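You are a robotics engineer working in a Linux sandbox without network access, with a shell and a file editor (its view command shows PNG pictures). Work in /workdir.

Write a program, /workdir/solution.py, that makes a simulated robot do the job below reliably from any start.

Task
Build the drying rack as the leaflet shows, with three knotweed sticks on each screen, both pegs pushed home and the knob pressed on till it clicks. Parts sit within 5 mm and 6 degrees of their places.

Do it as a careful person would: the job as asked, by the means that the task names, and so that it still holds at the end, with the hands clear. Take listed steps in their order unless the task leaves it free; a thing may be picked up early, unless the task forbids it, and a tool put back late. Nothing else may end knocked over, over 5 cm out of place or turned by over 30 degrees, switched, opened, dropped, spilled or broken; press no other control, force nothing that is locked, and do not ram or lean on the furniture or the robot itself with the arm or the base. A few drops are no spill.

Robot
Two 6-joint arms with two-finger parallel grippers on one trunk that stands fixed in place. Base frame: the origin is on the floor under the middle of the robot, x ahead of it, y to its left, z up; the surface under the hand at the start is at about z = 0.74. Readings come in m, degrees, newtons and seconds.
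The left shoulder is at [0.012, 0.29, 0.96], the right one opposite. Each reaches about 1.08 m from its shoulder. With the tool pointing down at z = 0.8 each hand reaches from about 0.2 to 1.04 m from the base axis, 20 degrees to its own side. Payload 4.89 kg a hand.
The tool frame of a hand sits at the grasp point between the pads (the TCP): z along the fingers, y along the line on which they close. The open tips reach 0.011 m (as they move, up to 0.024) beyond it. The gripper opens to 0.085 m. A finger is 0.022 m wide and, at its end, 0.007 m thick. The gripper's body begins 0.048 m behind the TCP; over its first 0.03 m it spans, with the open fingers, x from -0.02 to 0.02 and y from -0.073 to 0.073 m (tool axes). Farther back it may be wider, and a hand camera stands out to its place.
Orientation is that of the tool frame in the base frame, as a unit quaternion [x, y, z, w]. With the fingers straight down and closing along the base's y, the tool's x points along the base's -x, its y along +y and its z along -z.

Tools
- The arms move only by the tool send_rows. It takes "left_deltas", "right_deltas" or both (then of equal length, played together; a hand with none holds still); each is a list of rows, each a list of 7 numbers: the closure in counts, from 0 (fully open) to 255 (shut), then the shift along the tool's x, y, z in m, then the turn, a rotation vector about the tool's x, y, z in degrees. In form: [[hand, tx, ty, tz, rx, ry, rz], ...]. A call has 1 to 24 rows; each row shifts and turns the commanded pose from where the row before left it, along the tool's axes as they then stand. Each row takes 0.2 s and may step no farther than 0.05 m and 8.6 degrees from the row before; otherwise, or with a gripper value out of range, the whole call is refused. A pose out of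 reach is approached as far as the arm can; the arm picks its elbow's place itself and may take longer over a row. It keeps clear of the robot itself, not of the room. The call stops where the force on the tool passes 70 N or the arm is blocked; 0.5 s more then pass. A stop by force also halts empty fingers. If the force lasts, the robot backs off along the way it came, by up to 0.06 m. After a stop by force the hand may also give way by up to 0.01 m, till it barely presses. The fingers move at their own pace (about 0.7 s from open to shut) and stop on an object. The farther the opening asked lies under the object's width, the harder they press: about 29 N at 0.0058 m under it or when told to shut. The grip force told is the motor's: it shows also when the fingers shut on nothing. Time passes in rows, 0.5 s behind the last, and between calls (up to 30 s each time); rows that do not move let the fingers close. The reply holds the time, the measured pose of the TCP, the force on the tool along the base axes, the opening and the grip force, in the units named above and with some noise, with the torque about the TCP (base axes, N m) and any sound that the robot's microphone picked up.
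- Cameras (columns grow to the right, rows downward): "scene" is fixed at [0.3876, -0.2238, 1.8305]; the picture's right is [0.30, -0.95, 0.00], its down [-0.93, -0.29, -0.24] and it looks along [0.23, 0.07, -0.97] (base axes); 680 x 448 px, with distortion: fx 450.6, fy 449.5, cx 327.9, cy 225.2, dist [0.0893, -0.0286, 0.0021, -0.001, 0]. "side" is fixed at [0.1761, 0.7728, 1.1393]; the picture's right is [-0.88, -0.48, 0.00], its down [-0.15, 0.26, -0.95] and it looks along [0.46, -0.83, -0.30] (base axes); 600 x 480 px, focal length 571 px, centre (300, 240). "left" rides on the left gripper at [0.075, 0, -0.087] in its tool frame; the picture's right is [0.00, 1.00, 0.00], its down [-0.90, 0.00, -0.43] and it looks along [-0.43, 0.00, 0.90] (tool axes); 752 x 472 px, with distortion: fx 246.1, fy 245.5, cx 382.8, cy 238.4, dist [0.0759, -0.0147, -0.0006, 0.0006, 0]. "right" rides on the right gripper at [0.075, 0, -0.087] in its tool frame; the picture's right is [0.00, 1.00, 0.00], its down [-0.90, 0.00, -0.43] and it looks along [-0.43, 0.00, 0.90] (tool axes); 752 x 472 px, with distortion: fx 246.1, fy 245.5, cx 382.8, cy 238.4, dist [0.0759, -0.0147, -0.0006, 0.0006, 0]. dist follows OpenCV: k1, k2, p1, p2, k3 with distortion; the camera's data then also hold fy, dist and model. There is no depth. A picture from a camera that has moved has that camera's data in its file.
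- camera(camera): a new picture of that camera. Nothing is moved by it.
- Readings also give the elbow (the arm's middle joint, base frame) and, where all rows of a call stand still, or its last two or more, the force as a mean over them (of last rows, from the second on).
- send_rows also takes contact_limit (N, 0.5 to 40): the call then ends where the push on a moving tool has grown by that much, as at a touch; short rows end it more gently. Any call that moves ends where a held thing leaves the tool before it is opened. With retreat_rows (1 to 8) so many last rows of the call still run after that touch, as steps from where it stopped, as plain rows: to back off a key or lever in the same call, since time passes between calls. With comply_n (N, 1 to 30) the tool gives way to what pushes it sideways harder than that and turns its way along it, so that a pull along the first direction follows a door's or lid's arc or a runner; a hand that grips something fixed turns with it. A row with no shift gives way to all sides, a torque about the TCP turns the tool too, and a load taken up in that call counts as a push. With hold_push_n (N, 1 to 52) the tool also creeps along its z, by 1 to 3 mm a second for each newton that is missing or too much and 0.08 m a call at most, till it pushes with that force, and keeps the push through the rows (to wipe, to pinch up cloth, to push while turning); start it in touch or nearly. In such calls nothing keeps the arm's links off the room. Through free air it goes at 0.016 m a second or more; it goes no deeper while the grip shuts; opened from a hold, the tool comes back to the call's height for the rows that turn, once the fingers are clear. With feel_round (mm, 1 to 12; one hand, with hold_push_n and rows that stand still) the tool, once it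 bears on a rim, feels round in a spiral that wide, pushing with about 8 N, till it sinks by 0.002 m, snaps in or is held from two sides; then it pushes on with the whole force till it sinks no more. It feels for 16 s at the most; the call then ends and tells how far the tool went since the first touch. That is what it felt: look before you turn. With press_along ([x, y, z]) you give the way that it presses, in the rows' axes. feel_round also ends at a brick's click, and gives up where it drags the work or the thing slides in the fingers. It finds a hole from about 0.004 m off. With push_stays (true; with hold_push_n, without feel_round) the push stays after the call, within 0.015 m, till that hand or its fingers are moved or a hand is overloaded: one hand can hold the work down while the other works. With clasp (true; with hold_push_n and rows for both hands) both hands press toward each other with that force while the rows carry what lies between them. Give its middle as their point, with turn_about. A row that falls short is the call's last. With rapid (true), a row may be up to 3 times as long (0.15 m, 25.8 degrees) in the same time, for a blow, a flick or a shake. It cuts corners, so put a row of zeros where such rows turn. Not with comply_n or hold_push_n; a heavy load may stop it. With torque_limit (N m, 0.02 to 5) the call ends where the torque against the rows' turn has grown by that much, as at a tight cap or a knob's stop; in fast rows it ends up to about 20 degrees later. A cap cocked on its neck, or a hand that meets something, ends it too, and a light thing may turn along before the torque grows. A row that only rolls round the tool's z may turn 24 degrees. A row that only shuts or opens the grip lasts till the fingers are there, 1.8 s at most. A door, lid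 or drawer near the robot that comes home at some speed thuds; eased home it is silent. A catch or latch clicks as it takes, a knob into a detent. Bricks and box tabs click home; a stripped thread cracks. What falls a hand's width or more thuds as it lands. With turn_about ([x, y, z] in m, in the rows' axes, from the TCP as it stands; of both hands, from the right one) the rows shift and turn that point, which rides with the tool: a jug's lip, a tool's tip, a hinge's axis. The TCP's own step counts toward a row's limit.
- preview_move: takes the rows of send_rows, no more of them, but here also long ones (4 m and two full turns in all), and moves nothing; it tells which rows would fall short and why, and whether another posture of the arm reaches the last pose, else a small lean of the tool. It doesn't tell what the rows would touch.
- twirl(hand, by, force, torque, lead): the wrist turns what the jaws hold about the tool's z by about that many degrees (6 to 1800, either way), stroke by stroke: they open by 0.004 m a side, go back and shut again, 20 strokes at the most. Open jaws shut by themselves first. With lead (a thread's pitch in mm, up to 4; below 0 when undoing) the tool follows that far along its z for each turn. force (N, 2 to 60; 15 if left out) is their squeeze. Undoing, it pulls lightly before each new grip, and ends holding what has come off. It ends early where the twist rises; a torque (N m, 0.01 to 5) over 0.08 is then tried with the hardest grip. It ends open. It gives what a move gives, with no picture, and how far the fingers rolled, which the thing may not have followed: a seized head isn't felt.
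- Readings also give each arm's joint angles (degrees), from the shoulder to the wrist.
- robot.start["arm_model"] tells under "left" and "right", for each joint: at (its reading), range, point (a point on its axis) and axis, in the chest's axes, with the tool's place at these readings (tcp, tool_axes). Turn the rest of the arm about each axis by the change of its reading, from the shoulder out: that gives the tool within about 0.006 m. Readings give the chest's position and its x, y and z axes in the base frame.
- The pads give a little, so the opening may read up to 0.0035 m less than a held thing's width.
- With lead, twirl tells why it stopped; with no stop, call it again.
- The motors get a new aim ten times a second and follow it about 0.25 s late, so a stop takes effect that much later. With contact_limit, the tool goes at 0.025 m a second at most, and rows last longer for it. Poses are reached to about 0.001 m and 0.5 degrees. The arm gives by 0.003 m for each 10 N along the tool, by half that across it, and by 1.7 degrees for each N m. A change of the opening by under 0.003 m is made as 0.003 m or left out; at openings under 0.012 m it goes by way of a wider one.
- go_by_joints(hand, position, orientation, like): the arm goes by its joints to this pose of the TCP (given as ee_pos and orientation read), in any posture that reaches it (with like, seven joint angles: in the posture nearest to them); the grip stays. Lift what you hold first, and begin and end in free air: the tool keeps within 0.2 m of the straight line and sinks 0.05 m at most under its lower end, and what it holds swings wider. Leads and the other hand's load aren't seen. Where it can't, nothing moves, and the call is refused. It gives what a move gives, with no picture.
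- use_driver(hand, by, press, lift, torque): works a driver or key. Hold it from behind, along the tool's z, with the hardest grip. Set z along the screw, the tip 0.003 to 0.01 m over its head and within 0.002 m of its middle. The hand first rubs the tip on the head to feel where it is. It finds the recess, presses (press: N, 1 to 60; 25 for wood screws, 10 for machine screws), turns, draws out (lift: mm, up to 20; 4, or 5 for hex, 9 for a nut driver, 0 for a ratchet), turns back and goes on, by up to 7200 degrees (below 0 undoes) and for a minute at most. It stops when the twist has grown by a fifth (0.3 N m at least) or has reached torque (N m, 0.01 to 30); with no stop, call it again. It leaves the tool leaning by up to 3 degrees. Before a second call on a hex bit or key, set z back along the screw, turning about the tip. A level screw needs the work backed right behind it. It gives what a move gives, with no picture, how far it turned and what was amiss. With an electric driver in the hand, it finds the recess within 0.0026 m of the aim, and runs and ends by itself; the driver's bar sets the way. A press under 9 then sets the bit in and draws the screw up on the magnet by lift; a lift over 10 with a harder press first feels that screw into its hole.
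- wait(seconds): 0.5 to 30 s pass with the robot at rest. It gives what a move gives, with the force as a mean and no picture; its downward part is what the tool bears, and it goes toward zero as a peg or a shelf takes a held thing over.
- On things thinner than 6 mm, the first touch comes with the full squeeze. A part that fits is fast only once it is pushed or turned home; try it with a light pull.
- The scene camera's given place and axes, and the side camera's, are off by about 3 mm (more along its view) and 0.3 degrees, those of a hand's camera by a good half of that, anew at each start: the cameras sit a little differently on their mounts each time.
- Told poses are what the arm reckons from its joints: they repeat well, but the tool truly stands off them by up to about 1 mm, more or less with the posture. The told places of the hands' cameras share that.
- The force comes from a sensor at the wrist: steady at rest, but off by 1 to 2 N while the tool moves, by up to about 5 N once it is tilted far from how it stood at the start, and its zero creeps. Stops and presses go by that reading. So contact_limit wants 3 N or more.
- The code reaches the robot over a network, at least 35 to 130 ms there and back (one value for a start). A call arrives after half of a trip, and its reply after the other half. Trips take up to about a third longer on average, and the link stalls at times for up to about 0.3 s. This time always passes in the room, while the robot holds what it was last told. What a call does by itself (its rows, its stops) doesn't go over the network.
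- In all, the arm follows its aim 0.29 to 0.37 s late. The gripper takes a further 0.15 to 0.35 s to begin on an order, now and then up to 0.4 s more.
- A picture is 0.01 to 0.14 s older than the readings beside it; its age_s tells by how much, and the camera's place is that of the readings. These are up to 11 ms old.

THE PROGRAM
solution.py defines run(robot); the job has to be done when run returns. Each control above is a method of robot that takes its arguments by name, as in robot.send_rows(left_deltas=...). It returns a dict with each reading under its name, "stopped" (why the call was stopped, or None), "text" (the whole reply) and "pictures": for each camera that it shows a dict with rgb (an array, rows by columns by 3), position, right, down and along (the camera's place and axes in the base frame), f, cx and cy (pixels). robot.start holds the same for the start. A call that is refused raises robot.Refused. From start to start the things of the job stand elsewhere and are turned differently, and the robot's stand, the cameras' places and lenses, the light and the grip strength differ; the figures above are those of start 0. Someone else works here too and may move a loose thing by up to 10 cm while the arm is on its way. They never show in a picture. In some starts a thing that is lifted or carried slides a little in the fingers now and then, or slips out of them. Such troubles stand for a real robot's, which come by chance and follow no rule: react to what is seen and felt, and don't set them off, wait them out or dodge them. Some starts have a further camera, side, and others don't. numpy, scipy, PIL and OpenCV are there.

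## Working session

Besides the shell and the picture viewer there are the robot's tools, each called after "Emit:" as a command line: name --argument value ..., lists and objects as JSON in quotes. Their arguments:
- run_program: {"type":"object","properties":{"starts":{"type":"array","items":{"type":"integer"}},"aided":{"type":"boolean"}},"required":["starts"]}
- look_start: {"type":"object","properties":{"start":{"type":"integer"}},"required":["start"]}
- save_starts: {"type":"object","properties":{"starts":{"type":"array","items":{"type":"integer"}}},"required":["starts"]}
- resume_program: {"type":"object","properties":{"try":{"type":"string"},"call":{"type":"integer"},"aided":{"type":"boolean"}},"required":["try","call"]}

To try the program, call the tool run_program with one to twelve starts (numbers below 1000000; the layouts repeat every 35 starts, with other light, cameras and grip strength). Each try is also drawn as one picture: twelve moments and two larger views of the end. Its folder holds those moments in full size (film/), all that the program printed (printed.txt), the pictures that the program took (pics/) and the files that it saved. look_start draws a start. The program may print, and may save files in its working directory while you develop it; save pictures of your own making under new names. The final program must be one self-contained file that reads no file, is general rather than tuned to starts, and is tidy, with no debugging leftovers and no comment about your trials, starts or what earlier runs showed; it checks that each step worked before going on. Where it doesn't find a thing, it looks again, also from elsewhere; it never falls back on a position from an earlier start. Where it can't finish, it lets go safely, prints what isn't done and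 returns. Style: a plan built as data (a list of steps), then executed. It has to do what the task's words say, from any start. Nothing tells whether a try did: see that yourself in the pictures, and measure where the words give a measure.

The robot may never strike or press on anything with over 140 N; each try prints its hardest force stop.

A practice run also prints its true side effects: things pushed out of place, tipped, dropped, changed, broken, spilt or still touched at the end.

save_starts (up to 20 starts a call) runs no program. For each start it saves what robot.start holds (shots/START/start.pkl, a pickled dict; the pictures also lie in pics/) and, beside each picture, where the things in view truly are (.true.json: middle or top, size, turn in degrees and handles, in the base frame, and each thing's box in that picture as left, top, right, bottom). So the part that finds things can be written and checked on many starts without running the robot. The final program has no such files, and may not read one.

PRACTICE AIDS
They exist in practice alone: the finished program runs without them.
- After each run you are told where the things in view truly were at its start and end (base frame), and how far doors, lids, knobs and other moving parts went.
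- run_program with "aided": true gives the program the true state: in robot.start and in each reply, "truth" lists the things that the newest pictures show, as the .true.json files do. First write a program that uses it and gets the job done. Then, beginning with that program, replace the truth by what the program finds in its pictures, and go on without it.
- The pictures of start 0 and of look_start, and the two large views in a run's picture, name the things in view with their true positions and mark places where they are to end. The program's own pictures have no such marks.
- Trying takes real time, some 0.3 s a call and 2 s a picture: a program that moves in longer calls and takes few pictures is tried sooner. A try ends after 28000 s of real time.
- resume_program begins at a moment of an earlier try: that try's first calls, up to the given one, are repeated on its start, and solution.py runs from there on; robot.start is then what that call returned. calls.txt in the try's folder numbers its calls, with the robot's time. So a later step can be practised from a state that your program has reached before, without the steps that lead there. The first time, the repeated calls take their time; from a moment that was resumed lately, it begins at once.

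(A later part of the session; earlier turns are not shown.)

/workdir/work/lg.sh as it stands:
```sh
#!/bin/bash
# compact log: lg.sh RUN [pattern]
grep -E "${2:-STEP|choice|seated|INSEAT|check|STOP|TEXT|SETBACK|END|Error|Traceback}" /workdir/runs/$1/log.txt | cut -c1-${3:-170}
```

Emit:
run_program --starts '[500,501,502,503,504,505,506,507,508,509,510,511]'

```text
start 500: the program ran to its end; ended at 730 s after 429 calls; force stops 0; side effects: none; picture: runs/035_start500/film.png
truly, at the start (base frame, m): drying rack base middle [0.673, 0.004, 0.756], turned -94.0 degrees; rack side middle [0.49, -0.408, 0.848], turned -89.0 degrees; rack side middle [0.64, -0.398, 0.848], turned 91.0 degrees; top rail middle [0.564, -0.328, 0.755], turned 1.0 degrees; peeled knotweed stick middle [0.397, -0.318, 0.748], turned 93.0 degrees; peeled knotweed stick middle [0.469, -0.22, 0.757], turned -89.0 degrees; peeled knotweed stick middle [0.5, -0.219, 0.757], turned -89.0 degrees; peeled knotweed stick middle [0.531, -0.219, 0.757], turned -89.0 degrees; peeled knotweed stick middle [0.562, -0.218, 0.757], turned -89.0 degrees; peeled knotweed stick middle [0.593, -0.218, 0.757], turned -89.0 degrees; peeled knotweed stick middle [0.531, -0.094, 0.748], turned 156.0 degrees; peeled knotweed stick middle [0.655, -0.217, 0.757], turned -89.0 degrees; peeled knotweed stick middle [0.755, -0.321, 0.753], turned -148.0 degrees; slatted screen middle [0.462, 0.108, 0.759], turned -88.0 degrees; slatted screen middle [0.63, 0.2, 0.76], turned -90.0 degrees; slatted screen middle [0.63, 0.353, 0.76], turned -90.0 degrees
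truly, at the end (base frame, m): drying rack base middle [0.673, 0.004, 0.756], turned -94.0 degrees; rack side middle [0.677, 0.066, 0.846], turned -94.0 degrees; rack side middle [0.669, -0.057, 0.846], turned 86.0 degrees; top rail middle [0.674, 0.004, 0.92], turned 86.0 degrees; peeled knotweed stick middle [0.708, 0.003, 0.884], turned 86.0 degrees; peeled knotweed stick middle [0.708, 0.002, 0.842], turned -94.0 degrees; peeled knotweed stick middle [0.673, 0.004, 0.842], turned -94.0 degrees; peeled knotweed stick middle [0.673, 0.005, 0.8], turned -94.0 degrees; peeled knotweed stick middle [0.674, 0.005, 0.884], turned -94.0 degrees; peeled knotweed stick middle [0.64, 0.008, 0.884], turned -94.0 degrees; peeled knotweed stick middle [0.639, 0.005, 0.8], turned 86.0 degrees; peeled knotweed stick middle [0.707, 0.002, 0.8], turned -94.0 degrees; peeled knotweed stick middle [0.639, 0.007, 0.842], turned -94.0 degrees; slatted screen middle [0.661, 0.005, 0.841], turned -94.0 degrees; slatted screen middle [0.661, 0.005, 0.799], turned -94.0 degrees; slatted screen middle [0.661, 0.006, 0.883], turned -94.0 degrees
The drying rack is built.

start 501: the program ran to its end; ended at 1177 s after 649 calls; force stops 0; side effects: none; picture: runs/035_start501/film.png
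truly, at the start (base frame, m): drying rack base middle [0.685, -0.16, 0.756], turned -90.0 degrees; rack side middle [0.524, -0.561, 0.848], turned -92.0 degrees; rack side middle [0.675, -0.557, 0.848], turned 88.0 degrees; top rail middle [0.602, -0.484, 0.755], turned -2.0 degrees; peeled knotweed stick middle [0.464, -0.101, 0.748], turned 5.0 degrees; peeled knotweed stick middle [0.511, -0.372, 0.757], turned -92.0 degrees; peeled knotweed stick middle [0.542, -0.373, 0.757], turned -92.0 degrees; peeled knotweed stick middle [0.573, -0.373, 0.757], turned -92.0 degrees; peeled knotweed stick middle [0.604, -0.374, 0.757], turned -92.0 degrees; peeled knotweed stick middle [0.635, -0.375, 0.757], turned -92.0 degrees; peeled knotweed stick middle [0.565, -0.242, 0.748], turned 63.0 degrees; peeled knotweed stick middle [0.697, -0.377, 0.757], turned -92.0 degrees; peeled knotweed stick middle [0.801, -0.407, 0.748], turned 105.0 degrees; slatted screen middle [0.555, 0.039, 0.76], turned -89.0 degrees; slatted screen middle [0.702, 0.043, 0.76], turned -89.0 degrees; slatted screen middle [0.698, 0.196, 0.76], turned -89.0 degrees
truly, at the end (base frame, m): drying rack base middle [0.688, -0.142, 0.756], turned -91.0 degrees; rack side middle [0.689, -0.08, 0.846], turned -91.0 degrees; rack side middle [0.688, -0.204, 0.846], turned 90.0 degrees; top rail middle [0.688, -0.142, 0.92], turned 90.0 degrees; peeled knotweed stick middle [0.655, -0.14, 0.8], turned -90.0 degrees; peeled knotweed stick middle [0.689, -0.142, 0.884], turned -91.0 degrees; peeled knotweed stick middle [0.655, -0.139, 0.884], turned -91.0 degrees; peeled knotweed stick middle [0.722, -0.141, 0.842], turned -91.0 degrees; peeled knotweed stick middle [0.689, -0.141, 0.842], turned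 -90.0 degrees; peeled knotweed stick middle [0.654, -0.141, 0.842], turned -91.0 degrees; peeled knotweed stick middle [0.688, -0.141, 0.8], turned 90.0 degrees; peeled knotweed stick middle [0.722, -0.142, 0.8], turned -90.0 degrees; peeled knotweed stick middle [0.723, -0.142, 0.884], turned 89.0 degrees; slatted screen middle [0.677, -0.142, 0.883], turned -90.0 degrees; slatted screen middle [0.677, -0.142, 0.799], turned -90.0 degrees; slatted screen middle [0.677, -0.141, 0.841], turned -91.0 degrees
fit the middle screen: the screen does not go in
fit the front stick of the middle screen: the fingers met something on their way
fit the first peg: the rack is not where it was
fit the knob: the knob sits badly in the fingers
The drying rack is built.

start 502: the program ran to its end; ended at 753 s after 428 calls; force stops 0; side effects: none; picture: runs/035_start502/film.png
truly, at the start (base frame, m): drying rack base middle [0.816, -0.065, 0.756], turned -86.0 degrees; rack side middle [0.613, -0.456, 0.848], turned -89.0 degrees; rack side middle [0.763, -0.445, 0.848], turned 91.0 degrees; top rail middle [0.687, -0.375, 0.755], turned 1.0 degrees; peeled knotweed stick middle [0.578, -0.02, 0.748], turned -158.0 degrees; peeled knotweed stick middle [0.652, -0.132, 0.748], turned 127.0 degrees; peeled knotweed stick middle [0.623, -0.266, 0.757], turned -89.0 degrees; peeled knotweed stick middle [0.654, -0.266, 0.757], turned -89.0 degrees; peeled knotweed stick middle [0.685, -0.265, 0.757], turned -89.0 degrees; peeled knotweed stick middle [0.716, -0.265, 0.757], turned -89.0 degrees; peeled knotweed stick middle [0.747, -0.265, 0.757], turned -89.0 degrees; peeled knotweed stick middle [0.888, -0.343, 0.748], turned 87.0 degrees; peeled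 knotweed stick middle [0.809, -0.264, 0.757], turned -89.0 degrees; slatted screen middle [0.624, 0.111, 0.76], turned -76.0 degrees; slatted screen middle [0.818, 0.124, 0.76], turned 179.0 degrees; slatted screen middle [0.78, 0.303, 0.76], turned -90.0 degrees
truly, at the end (base frame, m): drying rack base middle [0.816, -0.065, 0.756], turned -86.0 degrees; rack side middle [0.812, -0.004, 0.846], turned -86.0 degrees; rack side middle [0.821, -0.127, 0.846], turned 94.0 degrees; top rail middle [0.817, -0.065, 0.92], turned 94.0 degrees; peeled knotweed stick middle [0.782, -0.068, 0.884], turned -86.0 degrees; peeled knotweed stick middle [0.783, -0.069, 0.8], turned 95.0 degrees; peeled knotweed stick middle [0.851, -0.064, 0.884], turned -86.0 degrees; peeled knotweed stick middle [0.816, -0.065, 0.884], turned -86.0 degrees; peeled knotweed stick middle [0.85, -0.063, 0.842], turned -86.0 degrees; peeled knotweed stick middle [0.816, -0.065, 0.842], turned -86.0 degrees; peeled knotweed stick middle [0.783, -0.068, 0.842], turned -86.0 degrees; peeled knotweed stick middle [0.817, -0.065, 0.8], turned 94.0 degrees; peeled knotweed stick middle [0.851, -0.064, 0.8], turned -86.0 degrees; slatted screen middle [0.804, -0.066, 0.799], turned -86.0 degrees; slatted screen middle [0.804, -0.066, 0.883], turned -86.0 degrees; slatted screen middle [0.804, -0.066, 0.841], turned -86.0 degrees
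The drying rack is built.

start 503: the program ran to its end; ended at 730 s after 426 calls; force stops 0; side effects: none; picture: runs/035_start503/film.png
truly, at the start (base frame, m): drying rack base middle [0.664, -0.036, 0.756], turned 26.0 degrees; rack side middle [0.539, -0.41, 0.848], turned -90.0 degrees; rack side middle [0.689, -0.401, 0.848], turned 90.0 degrees; top rail middle [0.614, -0.331, 0.755], turned 0.0 degrees; peeled knotweed stick middle [0.469, -0.294, 0.757], turned 101.0 degrees; peeled knotweed stick middle [0.519, -0.221, 0.757], turned -90.0 degrees; peeled knotweed stick middle [0.55, -0.221, 0.757], turned -90.0 degrees; peeled knotweed stick middle [0.581, -0.221, 0.757], turned -90.0 degrees; peeled knotweed stick middle [0.612, -0.221, 0.757], turned -90.0 degrees; peeled knotweed stick middle [0.643, -0.221, 0.757], turned -90.0 degrees; peeled knotweed stick middle [0.674, -0.22, 0.757], turned -90.0 degrees; peeled knotweed stick middle [0.705, -0.22, 0.757], turned -90.0 degrees; peeled knotweed stick middle [0.736, -0.22, 0.757], turned -90.0 degrees; slatted screen middle [0.533, 0.2, 0.76], turned -90.0 degrees; slatted screen middle [0.727, 0.172, 0.76], turned 1.0 degrees; slatted screen middle [0.71, 0.35, 0.76], turned -70.0 degrees
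truly, at the end (base frame, m): drying rack base middle [0.664, -0.036, 0.756], turned 26.0 degrees; rack side middle [0.609, -0.063, 0.846], turned 26.0 degrees; rack side middle [0.72, -0.01, 0.846], turned -154.0 degrees; top rail middle [0.664, -0.036, 0.92], turned 26.0 degrees; peeled knotweed stick middle [0.664, -0.037, 0.8], turned 26.0 degrees; peeled knotweed stick middle [0.679, -0.068, 0.884], turned -154.0 degrees; peeled knotweed stick middle [0.664, -0.037, 0.884], turned -154.0 degrees; peeled knotweed stick middle [0.65, -0.006, 0.884], turned -154.0 degrees; peeled knotweed stick middle [0.679, -0.068, 0.842], turned -154.0 degrees; peeled knotweed stick middle [0.665, -0.036, 0.842], turned -154.0 degrees; peeled knotweed stick middle [0.65, -0.007, 0.842], turned -154.0 degrees; peeled knotweed stick middle [0.679, -0.067, 0.8], turned -154.0 degrees; peeled knotweed stick middle [0.65, -0.006, 0.8], turned -154.0 degrees; slatted screen middle [0.66, -0.026, 0.799], turned -154.0 degrees; slatted screen middle [0.66, -0.025, 0.883], turned -154.0 degrees; slatted screen middle [0.659, -0.026, 0.841], turned -154.0 degrees
The drying rack is built.

start 504: the program ran to its end; ended at 798 s after 457 calls; force stops 0; side effects: none; picture: runs/035_start504/film.png
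truly, at the start (base frame, m): drying rack base middle [0.819, -0.027, 0.756], turned -87.0 degrees; rack side middle [0.625, -0.41, 0.848], turned -86.0 degrees; rack side middle [0.774, -0.391, 0.848], turned 94.0 degrees; top rail middle [0.694, -0.326, 0.755], turned 4.0 degrees; peeled knotweed stick middle [0.562, -0.225, 0.757], turned -86.0 degrees; peeled knotweed stick middle [0.635, -0.121, 0.748], turned 175.0 degrees; peeled knotweed stick middle [0.624, -0.221, 0.757], turned -86.0 degrees; peeled knotweed stick middle [0.655, -0.218, 0.757], turned -86.0 degrees; peeled knotweed stick middle [0.686, -0.216, 0.757], turned -86.0 degrees; peeled knotweed stick middle [0.717, -0.214, 0.757], turned -86.0 degrees; peeled knotweed stick middle [0.748, -0.212, 0.757], turned -86.0 degrees; peeled knotweed stick middle [0.718, -0.085, 0.748], turned 100.0 degrees; peeled knotweed stick middle [0.912, -0.327, 0.748], turned 51.0 degrees; slatted screen middle [0.593, 0.034, 0.751], turned 17.0 degrees; slatted screen middle [0.805, 0.207, 0.76], turned -89.0 degrees; slatted screen middle [0.804, 0.36, 0.76], turned -89.0 degrees
truly, at the end (base frame, m): drying rack base middle [0.819, -0.027, 0.756], turned -87.0 degrees; rack side middle [0.823, -0.089, 0.846], turned 94.0 degrees; rack side middle [0.816, 0.035, 0.846], turned -87.0 degrees; top rail middle [0.82, -0.027, 0.92], turned 93.0 degrees; peeled knotweed stick middle [0.82, -0.027, 0.842], turned -86.0 degrees; peeled knotweed stick middle [0.786, -0.029, 0.8], turned 93.0 degrees; peeled knotweed stick middle [0.785, -0.026, 0.884], turned -87.0 degrees; peeled knotweed stick middle [0.854, -0.025, 0.884], turned -87.0 degrees; peeled knotweed stick middle [0.82, -0.025, 0.884], turned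 -87.0 degrees; peeled knotweed stick middle [0.854, -0.026, 0.842], turned -86.0 degrees; peeled knotweed stick middle [0.786, -0.029, 0.842], turned -86.0 degrees; peeled knotweed stick middle [0.819, -0.027, 0.8], turned 93.0 degrees; peeled knotweed stick middle [0.853, -0.025, 0.8], turned 93.0 degrees; slatted screen middle [0.807, -0.028, 0.841], turned -86.0 degrees; slatted screen middle [0.807, -0.027, 0.799], turned -87.0 degrees; slatted screen middle [0.807, -0.027, 0.883], turned -87.0 degrees
The drying rack is built.

start 505: the program ran to its end; ended at 694 s after 416 calls; force stops 0; side effects: none; picture: runs/035_start505/film.png
truly, at the start (base frame, m): drying rack base middle [0.521, -0.15, 0.756], turned -98.0 degrees; rack side middle [0.371, -0.551, 0.848], turned -93.0 degrees; rack side middle [0.521, -0.551, 0.848], turned 87.0 degrees; top rail middle [0.45, -0.476, 0.755], turned -3.0 degrees; peeled knotweed stick middle [0.269, -0.237, 0.748], turned 88.0 degrees; peeled knotweed stick middle [0.345, -0.135, 0.748], turned -116.0 degrees; peeled knotweed stick middle [0.667, -0.44, 0.748], turned 133.0 degrees; peeled knotweed stick middle [0.424, -0.365, 0.757], turned -93.0 degrees; peeled knotweed stick middle [0.621, -0.188, 0.748], turned -87.0 degrees; peeled knotweed stick middle [0.485, -0.368, 0.757], turned -93.0 degrees; peeled knotweed stick middle [0.516, -0.369, 0.757], turned -93.0 degrees; peeled knotweed stick middle [0.547, -0.371, 0.757], turned -93.0 degrees; peeled knotweed stick middle [0.578, -0.372, 0.757], turned -93.0 degrees; slatted screen middle [0.342, 0.02, 0.76], turned -12.0 degrees; slatted screen middle [0.53, 0.05, 0.76], turned -90.0 degrees; slatted screen middle [0.53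, 0.203, 0.76], turned -90.0 degrees
truly, at the end (base frame, m): drying rack base middle [0.521, -0.15, 0.756], turned -98.0 degrees; rack side middle [0.513, -0.212, 0.846], turned 83.0 degrees; rack side middle [0.529, -0.089, 0.846], turned -97.0 degrees; top rail middle [0.522, -0.151, 0.92], turned 83.0 degrees; peeled knotweed stick middle [0.522, -0.149, 0.8], turned 82.0 degrees; peeled knotweed stick middle [0.487, -0.145, 0.8], turned -97.0 degrees; peeled knotweed stick middle [0.521, -0.15, 0.884], turned 83.0 degrees; peeled knotweed stick middle [0.487, -0.146, 0.884], turned -97.0 degrees; peeled knotweed stick middle [0.555, -0.155, 0.884], turned -97.0 degrees; peeled knotweed stick middle [0.555, -0.154, 0.842], turned -97.0 degrees; peeled knotweed stick middle [0.521, -0.15, 0.842], turned -97.0 degrees; peeled knotweed stick middle [0.487, -0.146, 0.842], turned -97.0 degrees; peeled knotweed stick middle [0.555, -0.154, 0.8], turned -98.0 degrees; slatted screen middle [0.509, -0.149, 0.841], turned -97.0 degrees; slatted screen middle [0.509, -0.148, 0.799], turned -98.0 degrees; slatted screen middle [0.509, -0.148, 0.883], turned -97.0 degrees
The drying rack is built.

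start 506: the program ran to its end; ended at 804 s after 476 calls; force stops 0; side effects: none; picture: runs/035_start506/film.png
truly, at the start (base frame, m): drying rack base middle [0.756, -0.099, 0.756], turned 6.0 degrees; rack side middle [0.635, -0.444, 0.848], turned -90.0 degrees; rack side middle [0.785, -0.436, 0.848], turned 90.0 degrees; top rail middle [0.71, -0.365, 0.755], turned 0.0 degrees; peeled knotweed stick middle [0.534, -0.151, 0.748], turned -85.0 degrees; peeled knotweed stick middle [0.616, -0.255, 0.757], turned -90.0 degrees; peeled knotweed stick middle [0.647, -0.255, 0.757], turned -90.0 degrees; peeled knotweed stick middle [0.678, -0.255, 0.757], turned -90.0 degrees; peeled knotweed stick middle [0.709, -0.255, 0.757], turned -90.0 degrees; peeled knotweed stick middle [0.74, -0.255, 0.757], turned -90.0 degrees; peeled knotweed stick middle [0.771, -0.255, 0.757], turned -90.0 degrees; peeled knotweed stick middle [0.802, -0.255, 0.757], turned -90.0 degrees; peeled knotweed stick middle [0.898, -0.293, 0.748], turned -87.0 degrees; slatted screen middle [0.593, 0.137, 0.76], turned -172.0 degrees; slatted screen middle [0.774, 0.141, 0.76], turned -89.0 degrees; slatted screen middle [0.866, 0.307, 0.759], turned -83.0 degrees
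truly, at the end (base frame, m): drying rack base middle [0.756, -0.099, 0.756], turned 6.0 degrees; rack side middle [0.695, -0.106, 0.846], turned 6.0 degrees; rack side middle [0.818, -0.093, 0.846], turned -174.0 degrees; top rail middle [0.757, -0.1, 0.92], turned 6.0 degrees; peeled knotweed stick middle [0.753, -0.066, 0.8], turned -174.0 degrees; peeled knotweed stick middle [0.752, -0.065, 0.842], turned 6.0 degrees; peeled knotweed stick middle [0.756, -0.099, 0.842], turned 6.0 degrees; peeled knotweed stick middle [0.758, -0.133, 0.842], turned 6.0 degrees; peeled knotweed stick middle [0.753, -0.065, 0.884], turned -174.0 degrees; peeled knotweed stick middle [0.76, -0.132, 0.884], turned -174.0 degrees; peeled knotweed stick middle [0.757, -0.099, 0.884], turned -174.0 degrees; peeled knotweed stick middle [0.757, -0.1, 0.8], turned 6.0 degrees; peeled knotweed stick middle [0.759, -0.133, 0.8], turned -174.0 degrees; slatted screen middle [0.756, -0.088, 0.799], turned -174.0 degrees; slatted screen middle [0.756, -0.088, 0.841], turned -174.0 degrees; slatted screen middle [0.755, -0.087, 0.883], turned -174.0 degrees
fit the middle screen: the screen has slipped out of the fingers
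The drying rack is built.

start 507: the program ran to its end; ended at 784 s after 474 calls; force stops 0; side effects: none; picture: runs/035_start507/film.png
truly, at the start (base frame, m): drying rack base middle [0.782, -0.145, 0.756], turned -87.0 degrees; rack side middle [0.635, -0.544, 0.848], turned -90.0 degrees; rack side middle [0.785, -0.536, 0.848], turned 90.0 degrees; top rail middle [0.71, -0.465, 0.755], turned 0.0 degrees; peeled knotweed stick middle [0.744, -0.638, 0.748], turned -57.0 degrees; peeled knotweed stick middle [0.616, -0.355, 0.757], turned -90.0 degrees; peeled knotweed stick middle [0.647, -0.355, 0.757], turned -90.0 degrees; peeled knotweed stick middle [0.633, -0.268, 0.748], turned 177.0 degrees; peeled knotweed stick middle [0.709, -0.355, 0.757], turned -90.0 degrees; peeled knotweed stick middle [0.74, -0.355, 0.757], turned -90.0 degrees; peeled knotweed stick middle [0.771, -0.355, 0.757], turned -90.0 degrees; peeled knotweed stick middle [0.879, -0.146, 0.748], turned 87.0 degrees; peeled knotweed stick middle [0.866, -0.409, 0.756], turned 3.0 degrees; slatted screen middle [0.626, 0.058, 0.76], turned -91.0 degrees; slatted screen middle [0.773, 0.055, 0.76], turned -91.0 degrees; slatted screen middle [0.865, 0.209, 0.759], turned -93.0 degrees
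truly, at the end (base frame, m): drying rack base middle [0.782, -0.145, 0.756], turned -87.0 degrees; rack side middle [0.779, -0.084, 0.846], turned -87.0 degrees; rack side middle [0.786, -0.207, 0.846], turned 93.0 degrees; top rail middle [0.783, -0.145, 0.92], turned 93.0 degrees; peeled knotweed stick middle [0.783, -0.146, 0.8], turned -87.0 degrees; peeled knotweed stick middle [0.817, -0.143, 0.8], turned -87.0 degrees; peeled knotweed stick middle [0.75, -0.147, 0.842], turned -87.0 degrees; peeled knotweed stick middle [0.75, -0.147, 0.8], turned -87.0 degrees; peeled knotweed stick middle [0.749, -0.149, 0.884], turned -86.0 degrees; peeled knotweed stick middle [0.816, -0.144, 0.842], turned -87.0 degrees; peeled knotweed stick middle [0.783, -0.145, 0.842], turned -87.0 degrees; peeled knotweed stick middle [0.816, -0.143, 0.884], turned 94.0 degrees; peeled knotweed stick middle [0.783, -0.147, 0.884], turned 93.0 degrees; slatted screen middle [0.771, -0.146, 0.841], turned -87.0 degrees; slatted screen middle [0.771, -0.145, 0.799], turned -87.0 degrees; slatted screen middle [0.771, -0.146, 0.883], turned -87.0 degrees
fit the front stick of the bottom screen: the stick cannot be lined up
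The drying rack is built.

start 508: the program ran to its end; ended at 685 s after 426 calls; force stops 0; side effects: none; picture: runs/035_start508/film.png
truly, at the start (base frame, m): drying rack base middle [0.718, -0.16, 0.756], turned 24.0 degrees; rack side middle [0.585, -0.544, 0.848], turned -90.0 degrees; rack side middle [0.735, -0.536, 0.848], turned 90.0 degrees; top rail middle [0.66, -0.465, 0.755], turned 0.0 degrees; peeled knotweed stick middle [0.495, -0.298, 0.748], turned -90.0 degrees; peeled knotweed stick middle [0.566, -0.355, 0.757], turned -90.0 degrees; peeled knotweed stick middle [0.597, -0.355, 0.757], turned -90.0 degrees; peeled knotweed stick middle [0.903, -0.439, 0.748], turned 144.0 degrees; peeled knotweed stick middle [0.659, -0.355, 0.757], turned -90.0 degrees; peeled knotweed stick middle [0.69, -0.355, 0.757], turned -90.0 degrees; peeled knotweed stick middle [0.721, -0.355, 0.757], turned -90.0 degrees; peeled knotweed stick middle [0.752, -0.355, 0.757], turned -90.0 degrees; peeled knotweed stick middle [0.783, -0.355, 0.757], turned -90.0 degrees; slatted screen middle [0.576, 0.04, 0.76], turned -92.0 degrees; slatted screen middle [0.723, 0.035, 0.76], turned -92.0 degrees; slatted screen middle [0.728, 0.188, 0.76], turned -92.0 degrees
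truly, at the end (base frame, m): drying rack base middle [0.718, -0.16, 0.756], turned 24.0 degrees; rack side middle [0.662, -0.186, 0.846], turned 24.0 degrees; rack side middle [0.775, -0.136, 0.846], turned -155.0 degrees; top rail middle [0.719, -0.162, 0.92], turned 24.0 degrees; peeled knotweed stick middle [0.732, -0.193, 0.884], turned -156.0 degrees; peeled knotweed stick middle [0.705, -0.131, 0.884], turned -156.0 degrees; peeled knotweed stick middle [0.705, -0.131, 0.842], turned -156.0 degrees; peeled knotweed stick middle [0.718, -0.161, 0.8], turned -156.0 degrees; peeled knotweed stick middle [0.719, -0.161, 0.884], turned -156.0 degrees; peeled knotweed stick middle [0.733, -0.193, 0.842], turned -156.0 degrees; peeled knotweed stick middle [0.718, -0.161, 0.842], turned -156.0 degrees; peeled knotweed stick middle [0.732, -0.192, 0.8], turned -156.0 degrees; peeled knotweed stick middle [0.705, -0.131, 0.8], turned -156.0 degrees; slatted screen middle [0.713, -0.15, 0.883], turned -156.0 degrees; slatted screen middle [0.714, -0.15, 0.799], turned -156.0 degrees; slatted screen middle [0.713, -0.15, 0.841], turned -156.0 degrees
fit the top screen: the screen was not gripped
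The drying rack is built.

start 509: the program ran to its end; ended at 4905 s after 1331 calls; force stops 0; side effects: none; picture: runs/035_start509/film.png
truly, at the start (base frame, m): drying rack base middle [0.764, -0.214, 0.756], turned -91.0 degrees; rack side middle [0.585, -0.594, 0.848], turned -90.0 degrees; rack side middle [0.735, -0.586, 0.848], turned 90.0 degrees; top rail middle [0.66, -0.515, 0.755], turned 0.0 degrees; peeled knotweed stick middle [0.479, -0.38, 0.748], turned -88.0 degrees; peeled knotweed stick middle [0.567, -0.405, 0.757], turned -90.0 degrees; peeled knotweed stick middle [0.598, -0.405, 0.757], turned -90.0 degrees; peeled knotweed stick middle [0.629, -0.405, 0.757], turned -90.0 degrees; peeled knotweed stick middle [0.66, -0.405, 0.757], turned -90.0 degrees; peeled knotweed stick middle [0.617, -0.284, 0.748], turned 19.0 degrees; peeled knotweed stick middle [0.722, -0.405, 0.757], turned -90.0 degrees; peeled knotweed stick middle [0.753, -0.405, 0.757], turned -90.0 degrees; peeled knotweed stick middle [0.841, -0.464, 0.754], turned -176.0 degrees; slatted screen middle [0.547, 0.011, 0.76], turned -166.0 degrees; slatted screen middle [0.719, 0.006, 0.76], turned -89.0 degrees; slatted screen middle [0.717, 0.159, 0.76], turned -89.0 degrees
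truly, at the end (base frame, m): drying rack base middle [0.868, -0.213, 0.756], turned -89.0 degrees; rack side middle [0.867, -0.151, 0.846], turned -89.0 degrees; rack side middle [0.869, -0.275, 0.846], turned 91.0 degrees; top rail middle [0.66, -0.515, 0.755], turned 0.0 degrees; peeled knotweed stick middle [0.479, -0.38, 0.748], turned -88.0 degrees; peeled knotweed stick middle [0.567, -0.405, 0.757], turned -90.0 degrees; peeled knotweed stick middle [0.598, -0.405, 0.757], turned -90.0 degrees; peeled knotweed stick middle [0.629, -0.405, 0.757], turned -90.0 degrees; peeled knotweed stick middle [0.66, -0.405, 0.757], turned -90.0 degrees; peeled knotweed stick middle [0.617, -0.284, 0.748], turned 19.0 degrees; peeled knotweed stick middle [0.722, -0.405, 0.757], turned -90.0 degrees; peeled knotweed stick middle [0.869, -0.213, 0.8], turned -89.0 degrees; peeled knotweed stick middle [0.835, -0.214, 0.8], turned -89.0 degrees; slatted screen middle [0.549, 0.006, 0.76], turned -166.0 degrees; slatted screen middle [0.856, -0.214, 0.799], turned -89.0 degrees; slatted screen middle [0.659, 0.082, 0.76], turned -89.0 degrees
fit the bottom screen: the screen does not go in
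fit the bottom screen: the screen does not go in
fit the bottom screen: the screen does not go in
fit the bottom screen: the screen is not in its place
fit the bottom screen: the screen does not go in
fit the bottom screen: the fingers met something on their way
fit the bottom screen: the screen has slipped out of the fingers
fit the bottom screen: the screen does not go in
fit the bottom screen: the rack is not where it was
fit the back stick of the bottom screen: no stick can be taken and set in
fit the back stick of the bottom screen: no stick can be taken and set in
fit the back stick of the bottom screen: no stick can be taken and set in
fit the back stick of the bottom screen: no stick can be taken and set in
fit the back stick of the bottom screen: no stick can be taken and set in
fit the back stick of the bottom screen: no stick can be taken and set in
fit the back stick of the bottom screen: no free way was found
fit the back stick of the bottom screen: no stick can be taken and set in
fit the back stick of the bottom screen: no stick can be taken and set in
fit the back stick of the bottom screen: no stick can be taken and set in
Not done: fit the back stick of the bottom screen; fit the middle screen; fit the front stick of the middle screen; fit the middle stick of the middle screen; fit the back stick of the middle screen; fit the top screen; fit the front stick of the top screen; fit the middle stick of the top screen; fit the back stick of the top screen; fit the rail; fit the first peg; push home the first peg; fit the second peg; push home the second peg; fit the knob; press on the knob

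start 510: the program ran to its end; ended at 856 s after 523 calls; force stops 0; side effects: none; picture: runs/035_start510/film.png
truly, at the start (base frame, m): drying rack base middle [0.674, -0.158, 0.756], turned -100.0 degrees; rack side middle [0.528, -0.547, 0.848], turned -91.0 degrees; rack side middle [0.679, -0.542, 0.848], turned 89.0 degrees; top rail middle [0.605, -0.47, 0.755], turned -1.0 degrees; peeled knotweed stick middle [0.432, -0.194, 0.748], turned -100.0 degrees; peeled knotweed stick middle [0.513, -0.358, 0.757], turned -91.0 degrees; peeled knotweed stick middle [0.544, -0.359, 0.757], turned -91.0 degrees; peeled knotweed stick middle [0.569, -0.23, 0.748], turned -87.0 degrees; peeled knotweed stick middle [0.494, -0.105, 0.748], turned -74.0 degrees; peeled knotweed stick middle [0.637, -0.36, 0.757], turned -91.0 degrees; peeled knotweed stick middle [0.668, -0.361, 0.757], turned -91.0 degrees; peeled knotweed stick middle [0.699, -0.361, 0.757], turned -91.0 degrees; peeled knotweed stick middle [0.778, -0.423, 0.754], turned 155.0 degrees; slatted screen middle [0.537, 0.049, 0.76], turned -89.0 degrees; slatted screen middle [0.684, 0.05, 0.76], turned -89.0 degrees; slatted screen middle [0.682, 0.203, 0.76], turned -89.0 degrees
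truly, at the end (base frame, m): drying rack base middle [0.674, -0.158, 0.756], turned -100.0 degrees; rack side middle [0.685, -0.097, 0.846], turned -100.0 degrees; rack side middle [0.664, -0.219, 0.846], turned 80.0 degrees; top rail middle [0.675, -0.158, 0.92], turned 80.0 degrees; peeled knotweed stick middle [0.642, -0.152, 0.8], turned -100.0 degrees; peeled knotweed stick middle [0.709, -0.163, 0.884], turned -100.0 degrees; peeled knotweed stick middle [0.675, -0.158, 0.884], turned -100.0 degrees; peeled knotweed stick middle [0.642, -0.151, 0.842], turned -99.0 degrees; peeled knotweed stick middle [0.675, -0.158, 0.8], turned -100.0 degrees; peeled knotweed stick middle [0.709, -0.164, 0.842], turned -100.0 degrees; peeled knotweed stick middle [0.675, -0.158, 0.842], turned -100.0 degrees; peeled knotweed stick middle [0.708, -0.163, 0.8], turned -100.0 degrees; peeled knotweed stick middle [0.642, -0.152, 0.884], turned 80.0 degrees; slatted screen middle [0.663, -0.156, 0.841], turned -100.0 degrees; slatted screen middle [0.663, -0.156, 0.799], turned -100.0 degrees; slatted screen middle [0.663, -0.155, 0.883], turned -100.0 degrees
fit the bottom screen: the screen has slipped out of the fingers
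fit the bottom screen: the screen has slipped out of the fingers
The drying rack is built.

start 511: the program ran to its end; ended at 694 s after 419 calls; force stops 0; side effects: none; picture: runs/035_start511/film.png
truly, at the start (base frame, m): drying rack base middle [0.717, -0.177, 0.756], turned 177.0 degrees; rack side middle [0.585, -0.544, 0.848], turned -90.0 degrees; rack side middle [0.735, -0.536, 0.848], turned 90.0 degrees; top rail middle [0.702, -0.454, 0.755], turned 178.0 degrees; peeled knotweed stick middle [0.69, -0.605, 0.748], turned 6.0 degrees; peeled knotweed stick middle [0.566, -0.355, 0.757], turned -90.0 degrees; peeled knotweed stick middle [0.597, -0.355, 0.757], turned -90.0 degrees; peeled knotweed stick middle [0.628, -0.355, 0.757], turned -90.0 degrees; peeled knotweed stick middle [0.659, -0.355, 0.757], turned -90.0 degrees; peeled knotweed stick middle [0.69, -0.355, 0.757], turned -90.0 degrees; peeled knotweed stick middle [0.721, -0.355, 0.757], turned -90.0 degrees; peeled knotweed stick middle [0.832, -0.322, 0.748], turned 90.0 degrees; peeled knotweed stick middle [0.783, -0.355, 0.757], turned -90.0 degrees; slatted screen middle [0.585, 0.029, 0.76], turned -94.0 degrees; slatted screen middle [0.738, -0.005, 0.76], turned -89.0 degrees; slatted screen middle [0.798, 0.173, 0.76], turned 174.0 degrees
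truly, at the end (base frame, m): drying rack base middle [0.717, -0.177, 0.756], turned 177.0 degrees; rack side middle [0.655, -0.175, 0.846], turned -3.0 degrees; rack side middle [0.779, -0.181, 0.846], turned 177.0 degrees; top rail middle [0.717, -0.178, 0.92], turned 177.0 degrees; peeled knotweed stick middle [0.714, -0.213, 0.8], turned -3.0 degrees; peeled knotweed stick middle [0.716, -0.178, 0.884], turned -2.0 degrees; peeled knotweed stick middle [0.715, -0.144, 0.884], turned 177.0 degrees; peeled knotweed stick middle [0.715, -0.213, 0.842], turned 177.0 degrees; peeled knotweed stick middle [0.717, -0.178, 0.842], turned -3.0 degrees; peeled knotweed stick middle [0.719, -0.144, 0.842], turned 177.0 degrees; peeled knotweed stick middle [0.717, -0.178, 0.8], turned 177.0 degrees; peeled knotweed stick middle [0.712, -0.212, 0.884], turned -3.0 degrees; peeled knotweed stick middle [0.718, -0.145, 0.8], turned -3.0 degrees; slatted screen middle [0.716, -0.166, 0.883], turned 177.0 degrees; slatted screen middle [0.716, -0.166, 0.799], turned 177.0 degrees; slatted screen middle [0.717, -0.166, 0.841], turned 177.0 degrees
The drying rack is built.
```

```bash
cd /workdir; for s in 500 501 502 503 504 505 506 507 508 510 511; do tail -1 runs/035_start$s/log.txt; done; work/lg.sh 035_start509 "STEP|choice|seated|check|SETBACK|UNSAFE|relay|rack search|END" 130 | sed -n '9,140p'
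```

```text
[429] END cpu 112 real 1275
[649] END cpu 205 real 1986
[428] END cpu 105 real 1308
[426] END cpu 118 real 1341
[457] END cpu 113 real 1361
[416] END cpu 111 real 1240
[476] END cpu 133 real 1432
[474] END cpu 108 real 1372
[426] END cpu 97 real 1242
[523] END cpu 186 real 1539
[419] END cpu 95 real 1251
[64] check fit the second side True [ 0.2 -0.6 -0.1 -0.   0.1  0.1]
[64] STEP fit the bottom screen cpu 38 real 265
[64] choice left wanted 1.4 rank 0 90 -30 spin 0 opening 32 seat 0
[86] seated [-1.   0.  -6.2  0.6  2.1 -4.8]
[90] seated [-0.5  0.6 -5.7 -2.1 -0.5  1.8]
[94] seated [-1.7 -0.3 -6.1  4.5 -6.3 -1.6]
[98] seated [-13.8  -0.4 -14.8   1.5   4.7  -0. ]
[102] seated [-40.9   1.1 -27.6   2.3   0.7  -1.5]
[104] rack search e0.48 c0.00 n110 at [789.3, -215.6, 772.2] h-84.8 d[15.4, 4.6, 0.2] r[0.1, 0.0, 6.1]
[112] seated [-1.5  0.8 -6.5 -5.4  3.6  4.3]
[116] seated [-1.3 -0.3 -5.9  0.5 -6.6 -2. ]
[120] seated [ -9.7  -0.1 -12.4  -2.3  12.8   2.6]
[120] SETBACK fit the bottom screen the screen does not go in
[121] STEP make room round the base cpu 49 real 530
[128] seated [ 2.1 -0.  -3.1  3.1 -5.1  0.4]
[160] STEP fit the bottom screen cpu 72 real 616
[160] choice left wanted 1.4 rank 0 90 -30 spin 0 opening 32 seat 0
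[179] rack search e0.42 c0.00 n118 at [791.8, -219.5, 772.2] h-85.3 d[7.2, -4.6, 0.2] r[-0.0, 0.0, -0.4]
[186] seated [-1.1  0.1 -6.2 -1.3 -2.  -0.3]
[190] seated [-0.8  0.  -5.9 -0.   1.9  3.1]
[194] seated [-1.1  0.4 -4.8 -1.1 -4.2 -1. ]
[198] seated [-1.9  0.  -7.9  3.6  3.3 -1.6]
[202] seated [-86.4   2.1 -57.4  -1.1  -0.2  -3. ]
[218] seated [-0.6  0.6 -5.8 -1.7 -0.5  3.4]
[222] seated [-0.6  0.3 -3.8 -1.   0.8  5.2]
[226] seated [-37.4  -0.4 -28.9  -7.6  14.1   5.8]
[226] SETBACK fit the bottom screen the screen does not go in
[227] STEP fit the bottom screen cpu 83 real 847
[234] seated [ 2.1  0.5 -2.6 -5.   6.   2.2]
[264] choice left wanted 1.4 rank 0 90 -30 spin 0 opening 32 seat 0
[289] seated [-0.7  0.2 -5.9 -4.4  2.1  1.8]
[293] seated [-0.3  0.3 -5.6  3.9 -1.6 -0.5]
[297] seated [-0.4  0.8 -5.2 -1.7  0.6  1.5]
[301] seated [-0.2 -0.2 -7.1 -4.9  3.9  1.6]
[305] seated [-0.5 -0.8 -5.9 -2.  -0.6 -0.9]
[309] seated [-0.4  0.5 -6.1 -2.5  1.9  0.1]
[313] seated [-0.7 -0.4 -4.5  5.6 -2.4  1.3]
[317] seated [-0.6 -0.6 -8.7 -2.6  0.9  4.3]
[317] SETBACK fit the bottom screen the screen does not go in
[318] STEP fit the bottom screen cpu 111 real 1202
[329] seated [ 0.5  0.3 -0.2 -1.9  6.4 -3.2]
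[359] choice left wanted 1.4 rank 1 90 -18 spin 0 opening 32 seat 0
[378] seated [-1.9  1.3 -5.3 -0.5  1.3  0.9]
[382] seated [-1.5  1.2 -5.2  0.9  1.6  0.5]
[386] seated [-1.8 -0.1 -4.   1.1 -0.6  6.1]
[390] seated [-22.1   0.1 -12.6  -1.8   3.7   0.5]
[394] seated [-1.6 -0.3 -5.1 -5.5 -5.3  1.3]
[398] seated [-38.8  -0.7 -16.7   2.9   0.6   2.2]
[402] seated [ 0.3 -0.5 -2.3 -2.2  1.5 14.6]
[405] rack search e0.42 c0.00 n458 at [819.1, -217.3, 773.5] h-84.8 d[11.4, -2.4, 1.5] r[0.2, -0.1, -4.8]
[405] check fit the bottom screen False [-1.  -3.4  3.8 -1.7 -0.8  1.3]
[408] check fit the bottom screen True [ -1.  -10.5   5.6   0.4  -0.5   1.5]
[408] SETBACK fit the bottom screen the screen is not in its place
[408] STEP make room round the base cpu 151 real 1544
[408] STEP fit the bottom screen cpu 152 real 1545
[408] choice left wanted 1.4 rank 0 90 -30 spin 0 opening 22 seat 0
[422] seated [ 0.4  0.5 -4.8  0.8  6.8 -4.3]
[426] seated [-1.3 -0.3 -5.8 -3.1  1.6  2.3]
[430] seated [-1.2  0.4 -6.   3.  -5.  -4.4]
[434] seated [-1.8  0.  -5.4 -5.  -3.6  2.8]
[438] seated [-1.3  0.2 -7.2 -3.4  3.   2.3]
[442] seated [-0.9  0.2 -5.5 -1.7 -1.1  0.8]
[446] seated [-0.3  0.7 -6.5 -0.7  1.3  2.1]
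[450] seated [-1.2 -0.1 -5.5 -2.  -5.8 -0.8]
[454] seated [-0.9  0.7 -8.6 -3.7  5.3  1.7]
[454] SETBACK fit the bottom screen the screen does not go in
[455] STEP fit the bottom screen cpu 164 real 1779
[462] seated [ 2.1  0.2 -3.3  3.   2.6 -4.4]
[493] choice left wanted 1.4 rank 1 90 -18 spin 0 opening 32 seat 0
[506] SETBACK fit the bottom screen the fingers met something on their way
[507] STEP fit the bottom screen cpu 187 real 1891
[535] choice left wanted 1.4 rank 0 90 -30 spin 0 opening 32 seat 0
[552] SETBACK fit the bottom screen the screen has slipped out of the fingers
[552] STEP fit the bottom screen cpu 209 real 1994
[581] choice left wanted 1.4 rank 0 90 -30 spin 0 opening 22 seat 0
[604] seated [-1.3 -0.6 -6.4  3.7  5.   0.5]
[608] seated [-1.5 -0.1 -6.5  0.6 -0.9  5.1]
[612] seated [-1.8  0.3 -4.7 -5.3 -0.5 -0.7]
[616] seated [-0.4  0.1 -7.3  0.5  0.8  0.5]
[620] seated [-93.1   2.1 -59.1   1.8  -2.8  -1. ]
[624] seated [-12.9  -1.  -13.5   0.3   0.4   3. ]
[626] rack search e0.46 c0.00 n138 at [844.5, -217.5, 772.1] h-88.5 d[14.8, 0.6, 0.1] r[0.0, 0.0, -3.6]
[634] seated [-1.   0.6 -3.9 -1.4 -0.3 -3.7]
[638] seated [-0.8 -0.2 -9.   4.   4.9  6.3]
[638] SETBACK fit the bottom screen the screen does not go in
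[639] STEP make room round the base cpu 272 real 2324
[649] seated [ 0.2  0.2 -0.6  0.9 -1.4  3. ]
[675] STEP fit the bottom screen cpu 295 real 2418
[675] choice left wanted 1.4 rank 1 90 -18 spin 0 opening 32 seat 0
[696] seated [-1.9  1.  -5.1 -0.9 -2.7 -4. ]
[700] seated [-1.8  0.1 -5.4 -1.8  0.1  1.4]
[704] seated [-1.8  0.2 -4.7 -3.6  3.9  0.4]
[708] seated [-96.1  -2.  -36.6   5.   -4.8  -8.8]
[718] seated [-95.6   1.4 -35.1  -6.9  -1.1   6.4]
[722] seated [-95.9  -0.3 -40.4   2.    2.6   1.3]
[726] seated [-82.4   1.4 -36.1   0.3  -4.    2.6]
[728] SETBACK fit the bottom screen the rack is not where it was
[729] STEP fit the bottom screen cpu 307 real 2601
[743] seated [ 0.3  0.3 -0.6 -3.8  6.9  3.1]
[774] rack search e0.47 c0.00 n2533 at [867.9, -212.7, 771.0] h-88.8 d[13.3, 5.6, -1.0] r[0.1, 0.1, 4.6]
[774] choice right wanted 1.4 rank 2 -90 15 spin 0 opening 32 seat 0
[790] seated [ 0.3 -0.8 -0.9  2.7 -5.8  2.4]
[793] check fit the bottom screen True [ 0.3 -1.1  0.  -0.  -0.1 -0.1]
[793] STEP make room round the base cpu 351 real 2786
[793] STEP fit the front stick of the bottom screen cpu 351 real 2786
[793] choice right wanted 1.4 rank 0 0 0 spin 1 opening 30 seat 14
[809] seated [ 0.3  0.5 -0.5  1.3  1.1 -0.3]
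[812] check fit the front stick of the bottom screen True [ 0.7  0.8 -0.1 -0.  -0.2 -0. ]
[812] STEP fit the middle stick of the bottom screen cpu 355 real 2839
[812] choice right wanted 1.4 rank 0 0 0 spin 3 opening 24 seat 10
[828] seated [ 0.1 -0.4 -0.6  4.3  0.8 -1.7]
[831] check fit the middle stick of the bottom screen True [ 0.4  1.   0.1 -0.  -0.1  0. ]
[831] STEP fit the back stick of the bottom screen cpu 363 real 2889
[834] relay stick None
[840] relay stick None
[843] relay stick None
[846] relay stick None
[849] relay stick None
[853] relay stick None
[859] relay stick None
[859] SETBACK fit the back stick of the bottom screen no stick can be taken and set in
[859] STEP fit the back stick of the bottom screen cpu 1802 real 4541
[893] relay stick None
[896] relay stick None
[899] relay stick None
[902] relay stick None
[905] relay stick None
[909] relay stick None
[917] relay stick None
[917] SETBACK fit the back stick of the bottom screen no stick can be taken and set in
[917] STEP fit the back stick of the bottom screen cpu 3269 real 6307
[947] relay stick None
```

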